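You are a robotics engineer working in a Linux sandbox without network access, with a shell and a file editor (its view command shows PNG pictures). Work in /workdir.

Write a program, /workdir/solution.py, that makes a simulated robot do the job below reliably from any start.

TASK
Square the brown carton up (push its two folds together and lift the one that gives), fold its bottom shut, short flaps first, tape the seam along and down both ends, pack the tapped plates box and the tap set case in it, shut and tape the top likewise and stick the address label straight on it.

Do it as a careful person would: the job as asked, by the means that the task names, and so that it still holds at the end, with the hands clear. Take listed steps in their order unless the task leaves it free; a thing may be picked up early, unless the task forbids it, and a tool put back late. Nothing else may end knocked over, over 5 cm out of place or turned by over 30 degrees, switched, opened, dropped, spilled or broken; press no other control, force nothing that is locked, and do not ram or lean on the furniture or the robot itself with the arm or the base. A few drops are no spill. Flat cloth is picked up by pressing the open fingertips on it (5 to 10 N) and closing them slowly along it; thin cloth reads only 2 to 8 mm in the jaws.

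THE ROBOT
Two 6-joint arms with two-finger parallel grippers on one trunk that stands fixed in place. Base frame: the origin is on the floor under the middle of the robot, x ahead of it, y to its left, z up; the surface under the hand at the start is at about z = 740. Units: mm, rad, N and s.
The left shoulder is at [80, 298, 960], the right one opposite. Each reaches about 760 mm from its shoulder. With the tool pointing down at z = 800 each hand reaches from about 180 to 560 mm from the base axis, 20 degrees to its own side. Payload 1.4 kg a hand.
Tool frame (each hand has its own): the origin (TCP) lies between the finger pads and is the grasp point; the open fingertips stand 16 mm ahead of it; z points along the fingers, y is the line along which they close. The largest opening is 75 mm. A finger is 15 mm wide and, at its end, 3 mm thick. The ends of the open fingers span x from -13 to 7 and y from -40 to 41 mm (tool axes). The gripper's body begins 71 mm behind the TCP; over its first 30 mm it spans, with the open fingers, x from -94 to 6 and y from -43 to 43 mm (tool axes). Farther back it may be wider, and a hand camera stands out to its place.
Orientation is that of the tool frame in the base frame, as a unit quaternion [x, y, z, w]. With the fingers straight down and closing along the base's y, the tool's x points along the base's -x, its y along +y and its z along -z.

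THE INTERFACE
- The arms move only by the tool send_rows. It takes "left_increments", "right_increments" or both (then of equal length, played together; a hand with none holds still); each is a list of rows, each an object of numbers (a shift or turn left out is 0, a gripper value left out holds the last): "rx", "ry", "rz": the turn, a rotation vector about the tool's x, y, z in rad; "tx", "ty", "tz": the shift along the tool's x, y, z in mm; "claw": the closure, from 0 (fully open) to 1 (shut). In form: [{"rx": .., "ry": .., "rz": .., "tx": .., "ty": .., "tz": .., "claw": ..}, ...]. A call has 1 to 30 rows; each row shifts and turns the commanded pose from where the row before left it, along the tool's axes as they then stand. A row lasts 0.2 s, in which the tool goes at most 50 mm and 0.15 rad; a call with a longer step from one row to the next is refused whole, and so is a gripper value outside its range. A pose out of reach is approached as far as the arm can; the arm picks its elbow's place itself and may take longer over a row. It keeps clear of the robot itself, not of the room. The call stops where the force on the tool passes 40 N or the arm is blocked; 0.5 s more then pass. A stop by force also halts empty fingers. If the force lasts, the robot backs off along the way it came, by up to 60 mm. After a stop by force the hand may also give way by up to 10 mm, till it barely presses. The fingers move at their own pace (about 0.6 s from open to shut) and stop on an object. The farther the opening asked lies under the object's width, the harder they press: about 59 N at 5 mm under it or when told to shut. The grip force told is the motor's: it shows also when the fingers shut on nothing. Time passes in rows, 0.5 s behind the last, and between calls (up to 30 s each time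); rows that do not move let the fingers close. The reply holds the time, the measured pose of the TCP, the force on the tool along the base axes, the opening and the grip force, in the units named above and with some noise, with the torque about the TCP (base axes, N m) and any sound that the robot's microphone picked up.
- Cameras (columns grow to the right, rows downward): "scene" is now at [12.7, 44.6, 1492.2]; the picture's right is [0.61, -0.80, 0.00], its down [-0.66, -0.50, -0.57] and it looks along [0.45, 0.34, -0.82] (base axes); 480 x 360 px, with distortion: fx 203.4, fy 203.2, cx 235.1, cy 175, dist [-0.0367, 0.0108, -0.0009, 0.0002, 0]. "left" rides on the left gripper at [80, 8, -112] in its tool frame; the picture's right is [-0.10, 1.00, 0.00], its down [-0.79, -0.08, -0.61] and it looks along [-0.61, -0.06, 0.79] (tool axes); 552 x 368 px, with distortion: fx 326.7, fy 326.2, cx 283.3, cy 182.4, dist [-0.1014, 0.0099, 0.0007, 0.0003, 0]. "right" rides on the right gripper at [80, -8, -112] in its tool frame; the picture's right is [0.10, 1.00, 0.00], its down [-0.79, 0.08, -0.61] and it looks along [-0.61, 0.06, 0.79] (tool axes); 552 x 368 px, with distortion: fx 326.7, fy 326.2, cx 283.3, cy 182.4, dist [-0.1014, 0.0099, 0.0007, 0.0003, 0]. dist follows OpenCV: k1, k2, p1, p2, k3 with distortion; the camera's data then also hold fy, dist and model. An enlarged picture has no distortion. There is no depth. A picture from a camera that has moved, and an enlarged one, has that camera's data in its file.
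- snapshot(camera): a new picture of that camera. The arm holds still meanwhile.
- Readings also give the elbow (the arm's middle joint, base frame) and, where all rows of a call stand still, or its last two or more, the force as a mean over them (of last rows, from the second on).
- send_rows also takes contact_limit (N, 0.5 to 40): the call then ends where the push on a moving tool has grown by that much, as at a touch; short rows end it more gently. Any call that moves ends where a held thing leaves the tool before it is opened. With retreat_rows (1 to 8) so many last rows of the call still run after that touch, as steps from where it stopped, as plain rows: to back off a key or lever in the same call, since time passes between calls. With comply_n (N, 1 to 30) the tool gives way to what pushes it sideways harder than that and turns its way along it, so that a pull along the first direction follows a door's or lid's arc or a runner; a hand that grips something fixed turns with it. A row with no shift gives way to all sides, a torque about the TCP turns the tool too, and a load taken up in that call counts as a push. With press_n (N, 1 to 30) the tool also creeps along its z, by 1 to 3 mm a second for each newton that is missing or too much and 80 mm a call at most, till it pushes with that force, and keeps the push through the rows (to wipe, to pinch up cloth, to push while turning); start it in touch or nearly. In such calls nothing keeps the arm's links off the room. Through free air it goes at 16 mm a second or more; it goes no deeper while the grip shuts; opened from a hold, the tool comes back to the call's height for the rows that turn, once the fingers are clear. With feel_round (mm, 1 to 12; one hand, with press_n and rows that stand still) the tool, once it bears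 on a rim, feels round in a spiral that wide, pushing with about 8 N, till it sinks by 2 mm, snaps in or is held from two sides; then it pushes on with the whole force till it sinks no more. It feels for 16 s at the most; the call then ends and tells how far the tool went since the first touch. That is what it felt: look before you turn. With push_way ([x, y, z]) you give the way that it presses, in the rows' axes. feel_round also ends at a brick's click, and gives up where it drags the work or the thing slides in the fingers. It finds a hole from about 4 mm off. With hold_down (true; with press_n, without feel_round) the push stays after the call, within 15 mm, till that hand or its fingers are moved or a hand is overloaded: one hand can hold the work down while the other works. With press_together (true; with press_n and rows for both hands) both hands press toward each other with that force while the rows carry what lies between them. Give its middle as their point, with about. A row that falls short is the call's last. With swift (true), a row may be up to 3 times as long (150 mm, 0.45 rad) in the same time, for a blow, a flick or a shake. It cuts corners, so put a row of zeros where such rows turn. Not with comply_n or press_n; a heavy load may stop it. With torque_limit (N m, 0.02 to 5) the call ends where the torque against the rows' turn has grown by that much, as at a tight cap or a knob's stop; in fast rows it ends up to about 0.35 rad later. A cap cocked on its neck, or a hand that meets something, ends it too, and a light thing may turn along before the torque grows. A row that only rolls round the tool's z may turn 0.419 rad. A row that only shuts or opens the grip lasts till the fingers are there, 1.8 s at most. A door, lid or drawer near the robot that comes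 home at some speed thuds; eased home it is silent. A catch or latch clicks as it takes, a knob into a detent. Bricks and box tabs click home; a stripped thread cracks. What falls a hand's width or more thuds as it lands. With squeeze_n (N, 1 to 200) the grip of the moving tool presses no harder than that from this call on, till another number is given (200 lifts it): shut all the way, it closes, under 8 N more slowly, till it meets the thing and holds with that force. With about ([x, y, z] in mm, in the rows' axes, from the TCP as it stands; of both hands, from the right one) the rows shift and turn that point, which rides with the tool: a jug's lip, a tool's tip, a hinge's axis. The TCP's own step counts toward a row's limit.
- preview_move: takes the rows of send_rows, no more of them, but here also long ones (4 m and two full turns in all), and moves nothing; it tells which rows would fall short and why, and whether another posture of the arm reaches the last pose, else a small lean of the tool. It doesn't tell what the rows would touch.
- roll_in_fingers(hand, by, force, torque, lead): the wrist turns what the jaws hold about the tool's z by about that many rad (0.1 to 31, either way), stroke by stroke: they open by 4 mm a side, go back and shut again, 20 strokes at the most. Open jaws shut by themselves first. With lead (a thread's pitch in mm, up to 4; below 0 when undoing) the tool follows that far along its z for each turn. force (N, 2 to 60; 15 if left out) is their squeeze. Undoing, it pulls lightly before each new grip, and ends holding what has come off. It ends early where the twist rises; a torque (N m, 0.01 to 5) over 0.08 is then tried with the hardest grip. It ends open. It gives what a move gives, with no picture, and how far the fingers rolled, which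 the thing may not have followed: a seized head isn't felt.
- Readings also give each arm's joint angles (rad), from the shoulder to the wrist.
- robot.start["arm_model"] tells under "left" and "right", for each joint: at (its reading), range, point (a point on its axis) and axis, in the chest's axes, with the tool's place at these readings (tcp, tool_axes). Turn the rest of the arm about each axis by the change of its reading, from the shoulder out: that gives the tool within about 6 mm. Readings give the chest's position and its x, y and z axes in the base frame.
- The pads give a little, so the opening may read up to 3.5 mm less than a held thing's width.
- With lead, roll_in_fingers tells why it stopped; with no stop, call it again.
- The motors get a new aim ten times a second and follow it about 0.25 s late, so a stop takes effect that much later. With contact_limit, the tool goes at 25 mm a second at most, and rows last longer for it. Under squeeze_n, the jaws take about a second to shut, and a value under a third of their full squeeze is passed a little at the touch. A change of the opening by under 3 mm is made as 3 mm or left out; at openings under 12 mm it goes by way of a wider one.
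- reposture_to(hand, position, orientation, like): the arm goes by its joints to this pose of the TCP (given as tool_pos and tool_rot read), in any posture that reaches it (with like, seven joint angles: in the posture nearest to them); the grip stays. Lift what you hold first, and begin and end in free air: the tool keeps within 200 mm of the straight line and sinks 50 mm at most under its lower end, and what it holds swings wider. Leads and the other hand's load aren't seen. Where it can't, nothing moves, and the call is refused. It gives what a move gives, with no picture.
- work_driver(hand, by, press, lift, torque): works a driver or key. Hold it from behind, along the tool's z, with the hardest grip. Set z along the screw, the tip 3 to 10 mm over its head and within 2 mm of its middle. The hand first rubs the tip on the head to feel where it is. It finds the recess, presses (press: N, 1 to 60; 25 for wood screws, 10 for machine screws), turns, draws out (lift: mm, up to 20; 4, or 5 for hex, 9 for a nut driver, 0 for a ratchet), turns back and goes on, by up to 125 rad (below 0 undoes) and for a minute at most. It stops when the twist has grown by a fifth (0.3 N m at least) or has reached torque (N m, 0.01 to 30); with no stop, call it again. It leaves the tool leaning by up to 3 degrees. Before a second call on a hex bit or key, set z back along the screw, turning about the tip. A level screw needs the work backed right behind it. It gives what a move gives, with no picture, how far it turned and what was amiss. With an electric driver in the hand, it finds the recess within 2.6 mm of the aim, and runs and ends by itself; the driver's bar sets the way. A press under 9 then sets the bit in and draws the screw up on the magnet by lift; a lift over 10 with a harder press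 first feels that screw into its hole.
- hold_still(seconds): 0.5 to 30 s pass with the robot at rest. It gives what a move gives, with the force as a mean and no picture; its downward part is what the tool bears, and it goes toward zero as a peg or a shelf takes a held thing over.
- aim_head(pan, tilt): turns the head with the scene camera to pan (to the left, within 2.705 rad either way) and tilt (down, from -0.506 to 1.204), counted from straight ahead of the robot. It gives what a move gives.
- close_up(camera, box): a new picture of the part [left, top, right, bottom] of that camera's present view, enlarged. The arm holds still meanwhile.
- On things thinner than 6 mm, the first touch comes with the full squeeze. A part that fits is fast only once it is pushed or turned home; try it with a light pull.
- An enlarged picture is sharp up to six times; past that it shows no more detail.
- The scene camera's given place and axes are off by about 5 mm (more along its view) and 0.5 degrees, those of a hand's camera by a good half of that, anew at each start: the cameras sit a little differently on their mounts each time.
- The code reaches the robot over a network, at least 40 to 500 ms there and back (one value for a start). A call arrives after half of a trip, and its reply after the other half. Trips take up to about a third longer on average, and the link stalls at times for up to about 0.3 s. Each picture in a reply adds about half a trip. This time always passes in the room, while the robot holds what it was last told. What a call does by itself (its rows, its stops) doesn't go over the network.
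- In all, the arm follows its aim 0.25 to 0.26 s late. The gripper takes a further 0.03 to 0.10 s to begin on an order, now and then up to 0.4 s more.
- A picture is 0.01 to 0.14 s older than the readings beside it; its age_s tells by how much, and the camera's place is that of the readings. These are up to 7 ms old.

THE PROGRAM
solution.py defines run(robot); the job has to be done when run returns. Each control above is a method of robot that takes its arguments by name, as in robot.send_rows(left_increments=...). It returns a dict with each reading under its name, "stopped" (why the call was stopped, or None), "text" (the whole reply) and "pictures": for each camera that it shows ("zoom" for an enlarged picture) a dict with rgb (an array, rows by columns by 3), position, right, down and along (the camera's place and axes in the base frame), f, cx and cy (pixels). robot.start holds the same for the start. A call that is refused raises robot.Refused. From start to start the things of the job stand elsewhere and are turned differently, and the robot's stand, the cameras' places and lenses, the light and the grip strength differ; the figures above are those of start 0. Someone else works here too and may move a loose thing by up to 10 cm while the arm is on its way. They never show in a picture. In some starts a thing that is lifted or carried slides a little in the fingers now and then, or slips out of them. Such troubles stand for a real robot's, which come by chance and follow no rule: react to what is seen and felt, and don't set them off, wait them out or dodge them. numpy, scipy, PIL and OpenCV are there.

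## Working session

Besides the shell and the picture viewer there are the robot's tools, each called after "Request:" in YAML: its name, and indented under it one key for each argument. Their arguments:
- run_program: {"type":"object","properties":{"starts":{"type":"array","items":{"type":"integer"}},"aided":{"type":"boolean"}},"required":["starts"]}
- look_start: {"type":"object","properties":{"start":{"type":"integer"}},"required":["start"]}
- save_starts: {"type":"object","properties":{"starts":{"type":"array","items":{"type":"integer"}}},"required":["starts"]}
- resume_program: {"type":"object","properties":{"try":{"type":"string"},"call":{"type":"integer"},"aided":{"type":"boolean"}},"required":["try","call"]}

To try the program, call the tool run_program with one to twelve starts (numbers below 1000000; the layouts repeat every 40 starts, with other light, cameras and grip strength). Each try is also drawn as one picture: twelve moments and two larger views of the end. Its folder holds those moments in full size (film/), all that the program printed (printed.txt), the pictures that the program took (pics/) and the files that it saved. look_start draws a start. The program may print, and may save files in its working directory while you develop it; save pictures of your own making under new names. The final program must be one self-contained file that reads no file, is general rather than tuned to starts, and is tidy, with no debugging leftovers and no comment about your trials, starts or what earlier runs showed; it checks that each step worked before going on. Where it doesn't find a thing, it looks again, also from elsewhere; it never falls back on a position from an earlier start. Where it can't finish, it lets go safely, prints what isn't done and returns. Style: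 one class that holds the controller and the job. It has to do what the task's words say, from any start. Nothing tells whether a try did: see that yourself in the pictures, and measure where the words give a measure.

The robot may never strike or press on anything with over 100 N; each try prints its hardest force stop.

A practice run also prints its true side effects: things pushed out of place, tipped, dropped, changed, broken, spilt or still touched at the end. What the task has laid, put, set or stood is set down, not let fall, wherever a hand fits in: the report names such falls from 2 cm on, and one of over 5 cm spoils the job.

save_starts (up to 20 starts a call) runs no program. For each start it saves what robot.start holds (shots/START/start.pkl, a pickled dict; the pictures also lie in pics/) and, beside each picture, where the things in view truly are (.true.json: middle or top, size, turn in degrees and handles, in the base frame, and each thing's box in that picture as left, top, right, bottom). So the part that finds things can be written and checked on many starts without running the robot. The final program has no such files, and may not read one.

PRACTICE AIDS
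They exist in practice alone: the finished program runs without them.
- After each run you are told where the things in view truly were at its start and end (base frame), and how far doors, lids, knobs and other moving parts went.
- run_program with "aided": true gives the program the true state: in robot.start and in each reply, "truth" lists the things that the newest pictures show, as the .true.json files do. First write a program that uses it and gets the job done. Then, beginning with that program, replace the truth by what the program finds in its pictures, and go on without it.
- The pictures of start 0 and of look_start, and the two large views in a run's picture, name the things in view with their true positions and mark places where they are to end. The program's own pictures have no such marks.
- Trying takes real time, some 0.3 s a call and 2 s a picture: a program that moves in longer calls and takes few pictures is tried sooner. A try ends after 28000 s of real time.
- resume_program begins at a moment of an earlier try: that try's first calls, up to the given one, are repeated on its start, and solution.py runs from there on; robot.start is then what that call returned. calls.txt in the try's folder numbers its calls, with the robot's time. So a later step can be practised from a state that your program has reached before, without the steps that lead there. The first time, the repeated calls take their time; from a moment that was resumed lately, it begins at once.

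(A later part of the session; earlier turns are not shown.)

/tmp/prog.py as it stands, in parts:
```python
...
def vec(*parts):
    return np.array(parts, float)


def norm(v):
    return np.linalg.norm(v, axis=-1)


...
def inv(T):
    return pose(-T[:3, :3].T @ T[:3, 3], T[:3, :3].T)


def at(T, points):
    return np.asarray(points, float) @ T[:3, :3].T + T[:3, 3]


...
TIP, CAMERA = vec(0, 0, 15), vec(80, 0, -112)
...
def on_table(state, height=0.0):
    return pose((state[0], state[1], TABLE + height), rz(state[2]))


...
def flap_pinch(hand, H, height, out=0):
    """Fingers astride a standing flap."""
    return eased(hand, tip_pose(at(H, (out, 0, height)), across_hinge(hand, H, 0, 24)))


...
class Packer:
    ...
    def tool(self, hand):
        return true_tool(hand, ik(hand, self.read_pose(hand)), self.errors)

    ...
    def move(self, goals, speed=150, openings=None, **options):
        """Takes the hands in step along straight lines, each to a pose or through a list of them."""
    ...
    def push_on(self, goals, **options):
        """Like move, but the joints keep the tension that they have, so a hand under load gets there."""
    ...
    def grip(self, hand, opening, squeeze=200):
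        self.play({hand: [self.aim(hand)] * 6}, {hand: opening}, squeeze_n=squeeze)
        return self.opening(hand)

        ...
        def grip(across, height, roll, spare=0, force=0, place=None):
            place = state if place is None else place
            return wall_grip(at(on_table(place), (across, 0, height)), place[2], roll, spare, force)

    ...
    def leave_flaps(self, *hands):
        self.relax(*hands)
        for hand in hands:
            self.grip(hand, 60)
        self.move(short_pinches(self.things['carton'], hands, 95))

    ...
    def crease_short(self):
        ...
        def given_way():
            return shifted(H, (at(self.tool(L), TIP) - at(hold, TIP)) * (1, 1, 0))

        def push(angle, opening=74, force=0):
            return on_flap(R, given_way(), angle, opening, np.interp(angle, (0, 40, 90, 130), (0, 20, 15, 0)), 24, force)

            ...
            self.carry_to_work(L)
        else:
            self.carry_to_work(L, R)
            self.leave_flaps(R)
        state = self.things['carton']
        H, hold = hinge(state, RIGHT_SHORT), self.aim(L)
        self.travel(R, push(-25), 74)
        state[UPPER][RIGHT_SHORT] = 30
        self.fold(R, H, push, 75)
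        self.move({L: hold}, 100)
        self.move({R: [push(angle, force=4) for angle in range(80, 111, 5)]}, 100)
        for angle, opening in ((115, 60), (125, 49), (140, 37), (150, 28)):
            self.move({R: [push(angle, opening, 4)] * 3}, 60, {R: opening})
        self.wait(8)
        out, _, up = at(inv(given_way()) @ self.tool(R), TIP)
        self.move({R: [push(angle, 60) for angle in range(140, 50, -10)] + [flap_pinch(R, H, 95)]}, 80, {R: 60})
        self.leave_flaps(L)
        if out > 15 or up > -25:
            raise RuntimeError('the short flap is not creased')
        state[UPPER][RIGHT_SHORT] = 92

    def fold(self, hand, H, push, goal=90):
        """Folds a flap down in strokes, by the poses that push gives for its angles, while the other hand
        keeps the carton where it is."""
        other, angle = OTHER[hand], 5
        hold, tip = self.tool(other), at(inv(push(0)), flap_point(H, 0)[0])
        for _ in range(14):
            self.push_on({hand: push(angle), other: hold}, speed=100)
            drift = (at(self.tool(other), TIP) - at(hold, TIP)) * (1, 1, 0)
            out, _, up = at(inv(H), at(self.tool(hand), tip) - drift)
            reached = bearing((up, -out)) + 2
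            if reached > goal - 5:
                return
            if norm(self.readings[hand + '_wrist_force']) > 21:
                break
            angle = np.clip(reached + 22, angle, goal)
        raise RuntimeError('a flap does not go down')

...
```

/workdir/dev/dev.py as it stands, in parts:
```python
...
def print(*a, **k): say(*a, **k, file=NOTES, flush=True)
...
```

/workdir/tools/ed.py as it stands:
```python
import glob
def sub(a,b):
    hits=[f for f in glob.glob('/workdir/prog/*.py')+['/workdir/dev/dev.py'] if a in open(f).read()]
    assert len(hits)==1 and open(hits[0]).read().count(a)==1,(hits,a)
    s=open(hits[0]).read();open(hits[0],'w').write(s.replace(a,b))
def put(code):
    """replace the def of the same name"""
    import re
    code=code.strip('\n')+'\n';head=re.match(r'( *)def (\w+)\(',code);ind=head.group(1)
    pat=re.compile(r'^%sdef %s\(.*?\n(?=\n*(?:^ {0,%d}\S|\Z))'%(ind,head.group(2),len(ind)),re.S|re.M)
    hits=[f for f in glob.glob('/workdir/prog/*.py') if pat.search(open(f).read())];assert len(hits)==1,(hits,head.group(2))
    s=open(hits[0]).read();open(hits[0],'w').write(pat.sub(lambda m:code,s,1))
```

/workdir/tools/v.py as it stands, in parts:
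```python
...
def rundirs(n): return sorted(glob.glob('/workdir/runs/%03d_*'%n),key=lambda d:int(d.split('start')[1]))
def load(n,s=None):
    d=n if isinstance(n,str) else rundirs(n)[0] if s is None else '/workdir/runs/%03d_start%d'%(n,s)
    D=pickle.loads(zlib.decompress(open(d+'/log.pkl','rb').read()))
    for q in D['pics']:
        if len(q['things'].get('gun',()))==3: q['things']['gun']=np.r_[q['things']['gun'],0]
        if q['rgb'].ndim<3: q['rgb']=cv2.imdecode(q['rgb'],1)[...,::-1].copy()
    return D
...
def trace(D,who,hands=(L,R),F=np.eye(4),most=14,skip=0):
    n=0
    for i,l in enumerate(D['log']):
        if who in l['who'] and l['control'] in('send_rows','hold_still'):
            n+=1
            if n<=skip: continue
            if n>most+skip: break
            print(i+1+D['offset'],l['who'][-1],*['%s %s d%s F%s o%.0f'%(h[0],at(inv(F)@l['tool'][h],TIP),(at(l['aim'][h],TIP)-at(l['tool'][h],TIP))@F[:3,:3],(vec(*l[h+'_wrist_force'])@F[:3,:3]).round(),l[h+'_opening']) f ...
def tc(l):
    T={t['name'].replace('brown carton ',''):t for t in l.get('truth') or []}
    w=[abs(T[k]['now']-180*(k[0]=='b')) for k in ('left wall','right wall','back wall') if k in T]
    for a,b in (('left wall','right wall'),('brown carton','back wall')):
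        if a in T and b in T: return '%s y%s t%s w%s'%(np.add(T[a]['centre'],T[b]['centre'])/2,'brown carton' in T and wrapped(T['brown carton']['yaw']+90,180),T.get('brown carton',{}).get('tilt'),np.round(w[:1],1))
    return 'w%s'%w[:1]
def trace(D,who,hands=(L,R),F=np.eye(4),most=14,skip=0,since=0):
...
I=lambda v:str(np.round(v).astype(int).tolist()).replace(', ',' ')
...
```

```bash
cd /workdir; cat > /tmp/e.py <<'E'
exec(open('tools/ed.py').read())
sub('''        self.fold(R, H, push, 75)
        self.move({L: hold}, 100)
''','''        self.fold(R, H, push, 75, yielding=True)
''')
sub('''        out, _, up = at(inv(given_way()) @ self.tool(R), TIP)
        self.move({R: [push(angle, 60) for angle in range(140, 50, -10)] + [flap_pinch(R, H, 95)]}, 80, {R: 60})
        self.leave_flaps(L)
        if out > 15 or up > -25:
''','''        out, _, up = at(inv(given_way()) @ self.tool(R), TIP)
        creased = out < 15 and up < -25 and self.opening(R) < 40
        opening = 60 if creased else self.grip(R, 75)
        self.move({R: [push(angle, opening) for angle in range(140, 50, -10)] + [flap_pinch(R, H, 95)]}, 80, {R: opening})
        self.leave_flaps(L)
        if not creased:
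''')
sub('''    def fold(self, hand, H, push, goal=90):
        """Folds a flap down in strokes, by the poses that push gives for its angles, while the other hand
        keeps the carton where it is."""
''','''    def fold(self, hand, H, push, goal=90, yielding=False):
        """Folds a flap down in strokes, by the poses that push gives for its angles, while the other hand
        holds the carton: either yielding to the push, or where it is."""
''')
sub('''            self.push_on({hand: push(angle), other: hold}, speed=100)
''','''            self.push_on({hand: push(angle)} | ({} if yielding else {other: hold}), speed=100)
''')
E
python3 /tmp/e.py; cat exp/d5.py; echo; cat exp/x.py; cat > /tmp/a.py <<'E'
exec(open('/workdir/tools/v.py').read())
D=load(95,67)
st=[q for q in D['pics'] if q['n']<197][-1]['things']['carton'];print(st)
trace(D,'square',F=on_table(st),most=14,since=188)
print(D['log'][196]['text'][:300], D['log'][196]['who'])
E
python3 /tmp/a.py; cat runs/095_start67/notes.txt | head -12
```

```text
def experiment(p):
    first=FIRST or 0;bad=[]
    for k,(task,step) in list(enumerate(p.steps()))[first:LAST]:
        ENDS[:]=['bottom']*(k in (4,5,6))+['top']*(k in (11,12,13))
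        def logged():
            try: step()
            except Exception as e:
                bad.append('%d#%d %s'%(k+1,len(LOG)+OFFSET,str(e)[:45]))
                print('  #%d'%(len(LOG)+OFFSET),*['%s:%d' % (f.name, f.lineno) for f in traceback.extract_tb(e.__traceback__)[1:]],tcarton());raise
        ok=p.attempt(logged)
        p.checkpoint(k+1)
        if k==0: errors(p)
        else: print('key',k+1,'#%d'%(len(LOG)+OFFSET),tcarton(),tlabel() if k>14 else '')
        if not ok: break
    say('DONE' if ok else 'FAILED '+task,bad)
LAST=99

FIRST=4;LAST=6
[394.   11.7  13.9  90.   86.2   0.    0.    0.    0.    0.    0.    0.    0. ]
188 move l[-7 175 3] d[-3 2 -7] F[-2 11 11] o0 r[-11 -180 4] d[1 -4 1] F[1 -1 0] o0 [399.5  11.  746.5] y14.0 t0 w[2.]
189 move l[-2 174 4] d[-8 2 -8] F[1 5 7] o0 r[-9 -141 133] d[-2 -39 -127] F[1 -5 1] o0 [396.5  27.5 809. ] y14.0 t22 w[2.]
190 move l[-2 174 4] d[-8 3 -8] F[0 7 10] o0 r[-9 -139 134] d[0 12 3] F[0 -7 3] o0 [396.   27.5 809.5] y14.0 t22 w[2.]
191 move l[-1 175 4] d[-9 2 -8] F[0 11 10] o0 r[-11 -137 134] d[2 18 5] F[0 -10 4] o0 [395.5  28.5 809.5] y13.0 t22 w[2.]
192 move l[2 176 4] d[-12 1 -8] F[0 11 12] o0 r[-11 -135 134] d[2 24 7] F[-1 -12 6] o0 [396.   29.5 809.5] y13.0 t22 w[2.]
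193 move l[5 177 4] d[-15 0 -8] F[0 13 12] o0 r[-11 -133 134] d[2 29 9] F[-2 -16 6] o0 [396.5  31.5 809.5] y13.0 t22 w[2.]
194 move l[9 178 4] d[-19 -1 -8] F[0 15 13] o0 r[-13 -131 133] d[5 35 12] F[-2 -16 5] o0 [396.   33.  809.5] y12.0 t22 w[2.]
195 move l[9 178 4] d[-19 -2 -8] F[0 14 12] o0 r[-13 -128 135] d[4 40 13] F[-1 -20 8] o0 [396.   34.  810.5] y12.0 t22 w[2.]
196 move l[9 179 4] d[-19 -2 -8] F[-1 17 14] o0 r[-13 -127 135] d[5 46 15] F[0 -24 10] o0 [396.   34.  810.5] y12.0 t22 w[2.]
197 move l[12 179 5] d[-22 -2 -9] F[1 0 1] o0 r[-29 -127 148] d[20 53 5] F[-1 0 0] o0 [391.5  14.5 753. ] y8.0 t0 w[7.4]
213 travel l[12 181 42] d[-25 313 211] F[-1 0 1] o0 r[-248 -453 253] d[0 0 0] F[0 0 -1] o8 [392.5   8.5 753. ] y8.0 t0 w[7.6]
214 travel l[11 180 42] d[2 1 -2] F[0 0 0] o0 r[-28 -181 40] d[-221 -272 213] F[-2 0 0] o0 [392.5   8.5 753. ] y8.0 t0 w[7.6]
216 move l[11 180 1] d[1 0 39] F[1 1 10] o0 r[-27 -181 1] d[0 0 39] F[0 -1 8] o0 [392.5   8.5 753. ] y8.0 t0 w[7.6]
217 move l[10 179 5] d[2 1 -8] F[0 0 -1] o0 r[-27 -180 4] d[1 -1 -7] F[0 1 -1] o0 [392.5   8.5 753. ] y8.0 t0 w[7.6]
time_s: 291.2
left_tool_pos: [356.6, 197.0, 754.1]
left_tool_rot: [-0.157, 0.859, -0.407, 0.266]
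left_wrist_force: [0.5, 0.4, 1.0]
left_ft_torque: [0.01, 0.0, -0.02]
left_opening: 0.0
left_grip_force: 42.1
left_joint angles: [-0.089, 0.707, 0.0, 2.707, -1.058, 0.841, 0.585]
left_elbow: [251.1, 317.0 ['works', 'logged', 'square', 'lift_fold', 'move']
label [-5.1  0.7 -0.3] gun [-5.1  3.5  0.8] carton [-5.3  1.1 -0.1] tap se [-5.9  0.8  0.5] tapped [-4.6  1.   0.1] 
  #197 ['square', 'lift_fold', 'move'] stopped in row 14 (left hand): the force on the tool passed its limit at 40 N (the readings are from after the []
  #197 square:1339 lift_fold:1365 move:913 play:901 [391.5  14.5 753. ] yaw 8 tilt 0 wall [7.4] 
Trouble: stopped in row 14 (left hand): the force on the tool passed its limit at 40 N (the readings are from after the stop); the commanded pose is now the measured one
key 2 #257 [384.   84.  813.5] yaw 13 tilt 0 wall [89.9]  
key 3 #282 [396.   0. 856.] yaw -4 tilt 90 wall [88.7]  
key 4 #292 [413. -38. 856.] yaw 56 tilt 90 wall []  STALE 
key 5 #320 [412.5 -40.  856. ] yaw 57 tilt 90 wall [89.2] [0, 0, -1, 94] 
key 6 #359 [416. -49. 856.] yaw 58 tilt 90 wall [87.3] [49, 53, 89, 94] 
key 7 #434 [418.5 -51.5 856. ] yaw 58 tilt 90 wall [87.3] [90, 90, 90, 93] 
key 8 #477 [419.   -4.5 787. ] yaw -2 tilt 90 wall []  STALE 
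key 9 #487 [415.5 -35.  787. ] yaw 56 tilt 90 wall []  STALE 
```

```bash
cd /workdir; cat > tools/lf.py <<'E'
exec(open('/workdir/tools/v.py').read())
for run in map(int,sys.argv[1:]):
  for d in rundirs(run):
    try: D=pickle.loads(zlib.decompress(open(d+'/log.pkl','rb').read()))
    except Exception as e: continue
    for n in [i for i,l in enumerate(D['log']) if 'lift_fold' in l['who'] and 'lift_fold' not in D['log'][i-1]['who']]:
        try: st=[q for q in D['pics'] if q['n']<=n+D['offset']][-1]['things']['carton']
        except Exception: continue
        F=on_table(st);ls=list(itertools.takewhile(lambda l:'lift_fold' in l['who'],D['log'][n:]))
        print(d[-11:],'z%.1f'%at(inv(F)@ls[1]['tool'][R],TIP)[2],'L',I(at(inv(F)@ls[-2]['tool'][L],TIP)),'R',I(at(inv(F)@ls[2]['tool'][R],TIP)),tc(ls[2]).split(' ')[-2],' '.join('%.0f:%s'%(norm(vec(*l['right_wrist_force'])),tc(l).split('w[')[-1][:-1].rstrip('.')) for l in ls[2:]),ls[-1]['stopped'] and 'STOP' or '')
E
python3 tools/lf.py 87 90 92 95
```

```text
087_start49 z6.2 L [-3 176 3] R [-10 -139 134] t22 4:2 8:2.1 9:9.5 5:37.1 1:28 1:28 
087_start55 z7.1 L [-3 176 4] R [-9 -140 135] t21 5:2 6:2 10:10 4:38.5 1:28 0:28 
087_start56 z4.4 L [1 176 3] R [-9 -141 131] t22 4:2 8:2 10:2 14:2 5:34.4 1:28.2 1:28.2 
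087_start57 z5.6 L [-3 176 3] R [-9 -139 134] t22 3:2 8:2 9:7.7 4:38.2 0:28 1:28 
087_start58 z3.9 L [7 177 3] R [-8 -140 132] t22 3:2 7:2 10:2 13:2 15:2 18:2 21:2 21:2 1:2 0:2 
087_start58 z3.6 L [2 176 3] R [-8 -141 132] t22 4:2 8:2 10:2 13:2 6:34.1 0:28.4 1:28.4 
087_start59 z4.2 L [-2 175 3] R [-8 -141 133] t22 4:2 9:2.2 9:11.1 3:41.1 1:28.6 1:28.6 
090_start20 z5.0 L [-3 177 2] R [-8 -138 134] t21 5:2 9:2 11:5.9 3:39.4 1:28.1 1:28.1 
090_start21 z5.3 L [-2 177 3] R [-10 -139 135] t22 5:2 8:2 9:9.3 3:39.5 1:28 1:28 
090_start22 z5.4 L [-1 177 2] R [-9 -138 134] t22 4:2 7:2.1 9:6.3 4:33.7 1:27.5 0:27.5 
090_start23 z4.9 L [-2 176 2] R [-8 -140 133] t21 5:2 8:2.2 9:4.6 4:36 1:28.2 1:28.2 
090_start24 z6.4 L [-2 175 4] R [-9 -140 136] t21 5:2 8:2.6 9:10.3 4:38.6 1:28 1:28 
090_start25 z6.7 L [-2 176 3] R [-9 -140 135] t22 4:2 6:2.1 9:8.1 4:36.4 1:28.1 1:28.1 
092_start24 z9.0 L [-3 175 4] R [-6 -140 136] t21 4:2 8:2.3 9:10.4 4:39.2 1:28.2 1:28.2 
092_start25 z5.9 L [-1 175 3] R [-9 -141 134] t22 4:2 8:2.2 8:10 4:37.9 0:28.2 1:28.2 
092_start26 z4.6 L [-4 178 2] R [-8 -139 132] t21 2:2 7:2.2 8:4.8 4:35.2 1:27.5 1:27.5 
092_start27 z3.9 L [-5 173 3] R [-9 -142 132] t22 6:2 11:2 13:2 17:2 19:2 20:2 26:2 27:2 2:26.9 1:26.9 
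092_start28 z6.1 L [0 176 2] R [-9 -139 133] t22 4:2 7:2 8:4 7:22.3 4:42.6 1:27.6 1:27.6 
092_start29 z5.8 L [1 178 2] R [-8 -139 134] t22 4:2 8:2 9:2 12:2 15:2.1 3:48.5 1:27.3 1:27.3 
095_start60 z4.5 L [-3 176 2] R [-9 -140 132] t21 5:2 7:2.2 9:8.8 4:40.7 1:28.7 2:28.7 
095_start61 z5.7 L [-2 175 3] R [-10 -141 132] t21 5:2 9:2.7 9:14.3 3:42.3 2:28.6 1:28.6 
095_start62 z4.0 L [-3 177 2] R [-10 -139 133] t22 4:2 8:2.1 8:7.2 5:35.4 1:27.9 1:27.9 
095_start63 z4.8 L [1 174 3] R [-9 -142 132] t22 5:2 9:2 10:2 13:2 4:41.5 2:28.7 1:28.7 
095_start64 z7.4 L [-2 176 4] R [-8 -138 137] t22 5:2 8:2 9:4.3 5:34.5 1:27.6 0:27.6 
095_start65 z5.8 L [-1 176 3] R [-9 -139 134] t22 6:2 8:2 8:6.4 3:36.9 1:27.8 1:27.8 
095_start66 z5.5 L [-3 176 2] R [-10 -139 134] t22 5:2 7:2 10:6.7 5:34.2 1:28.1 0:28.1 
095_start67 z4.1 L [9 179 4] R [-9 -141 133] t22 5:2 8:2 11:2 13:2 17:2 17:2 21:2 26:2 1:7.4 STOP
095_start67 z6.0 L [-7 173 3] R [-8 -130 135] t16 2:23.4 2:27.3 2:33.6 3:40.3 4:46.2 3:51.3 2:55.9 2:54.2 0:25.9 1:25.9 
095_start68 z5.7 L [-2 178 3] R [-9 -138 135] t22 3:2 7:2 8:2.7 9:17.7 4:42.1 2:27.2 1:27.2 
095_start69 z5.3 L [-9 178 3] R [-8 -138 135] t22 4:2 7:2 9:5.6 5:32.4 2:27.8 1:27.8 
```

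```bash
cd /workdir; ./build exp/d5.py; python3 -c "import ast;ast.parse(open('solution.py').read())"; cat build
```

```text
#!/usr/bin/env python3
"""build [final] | [-r RUN[_startS] KEY] exp files"""
import sys,glob,pickle,zlib,base64,os,py_compile
os.chdir('/workdir');a=sys.argv[1:]
s=''.join(open(f).read() for f in sorted(glob.glob('prog/*.py')))
open('/tmp/prog.py','w').write(s)
if a!=['final']:
    res,off,key=None,0,None
    if a and a[0]=='-r':
        d=glob.glob('runs/%s*'%a[1])[0] if '_' not in a[1] else 'runs/'+a[1]
        D=pickle.loads(zlib.decompress(open(glob.glob(d+'/**/log.pkl',recursive=True)[0],'rb').read()))
        key=int(a[2]) if a[2].isdigit() else a[2]
        off,state,readings=D['saved'][key];res=base64.b64encode(zlib.compress(pickle.dumps((state,readings)))).decode()
        print('resume',os.path.basename(d),off);a=a[3:]
    s+='\n\nRESUME, OFFSET, FIRST = %r, %d, %r\n'%(res,off,key)+open('dev/dev.py').read()+''.join(open(f).read() for f in a)
open('solution.py','w').write(s);py_compile.compile('solution.py',doraise=True)
```

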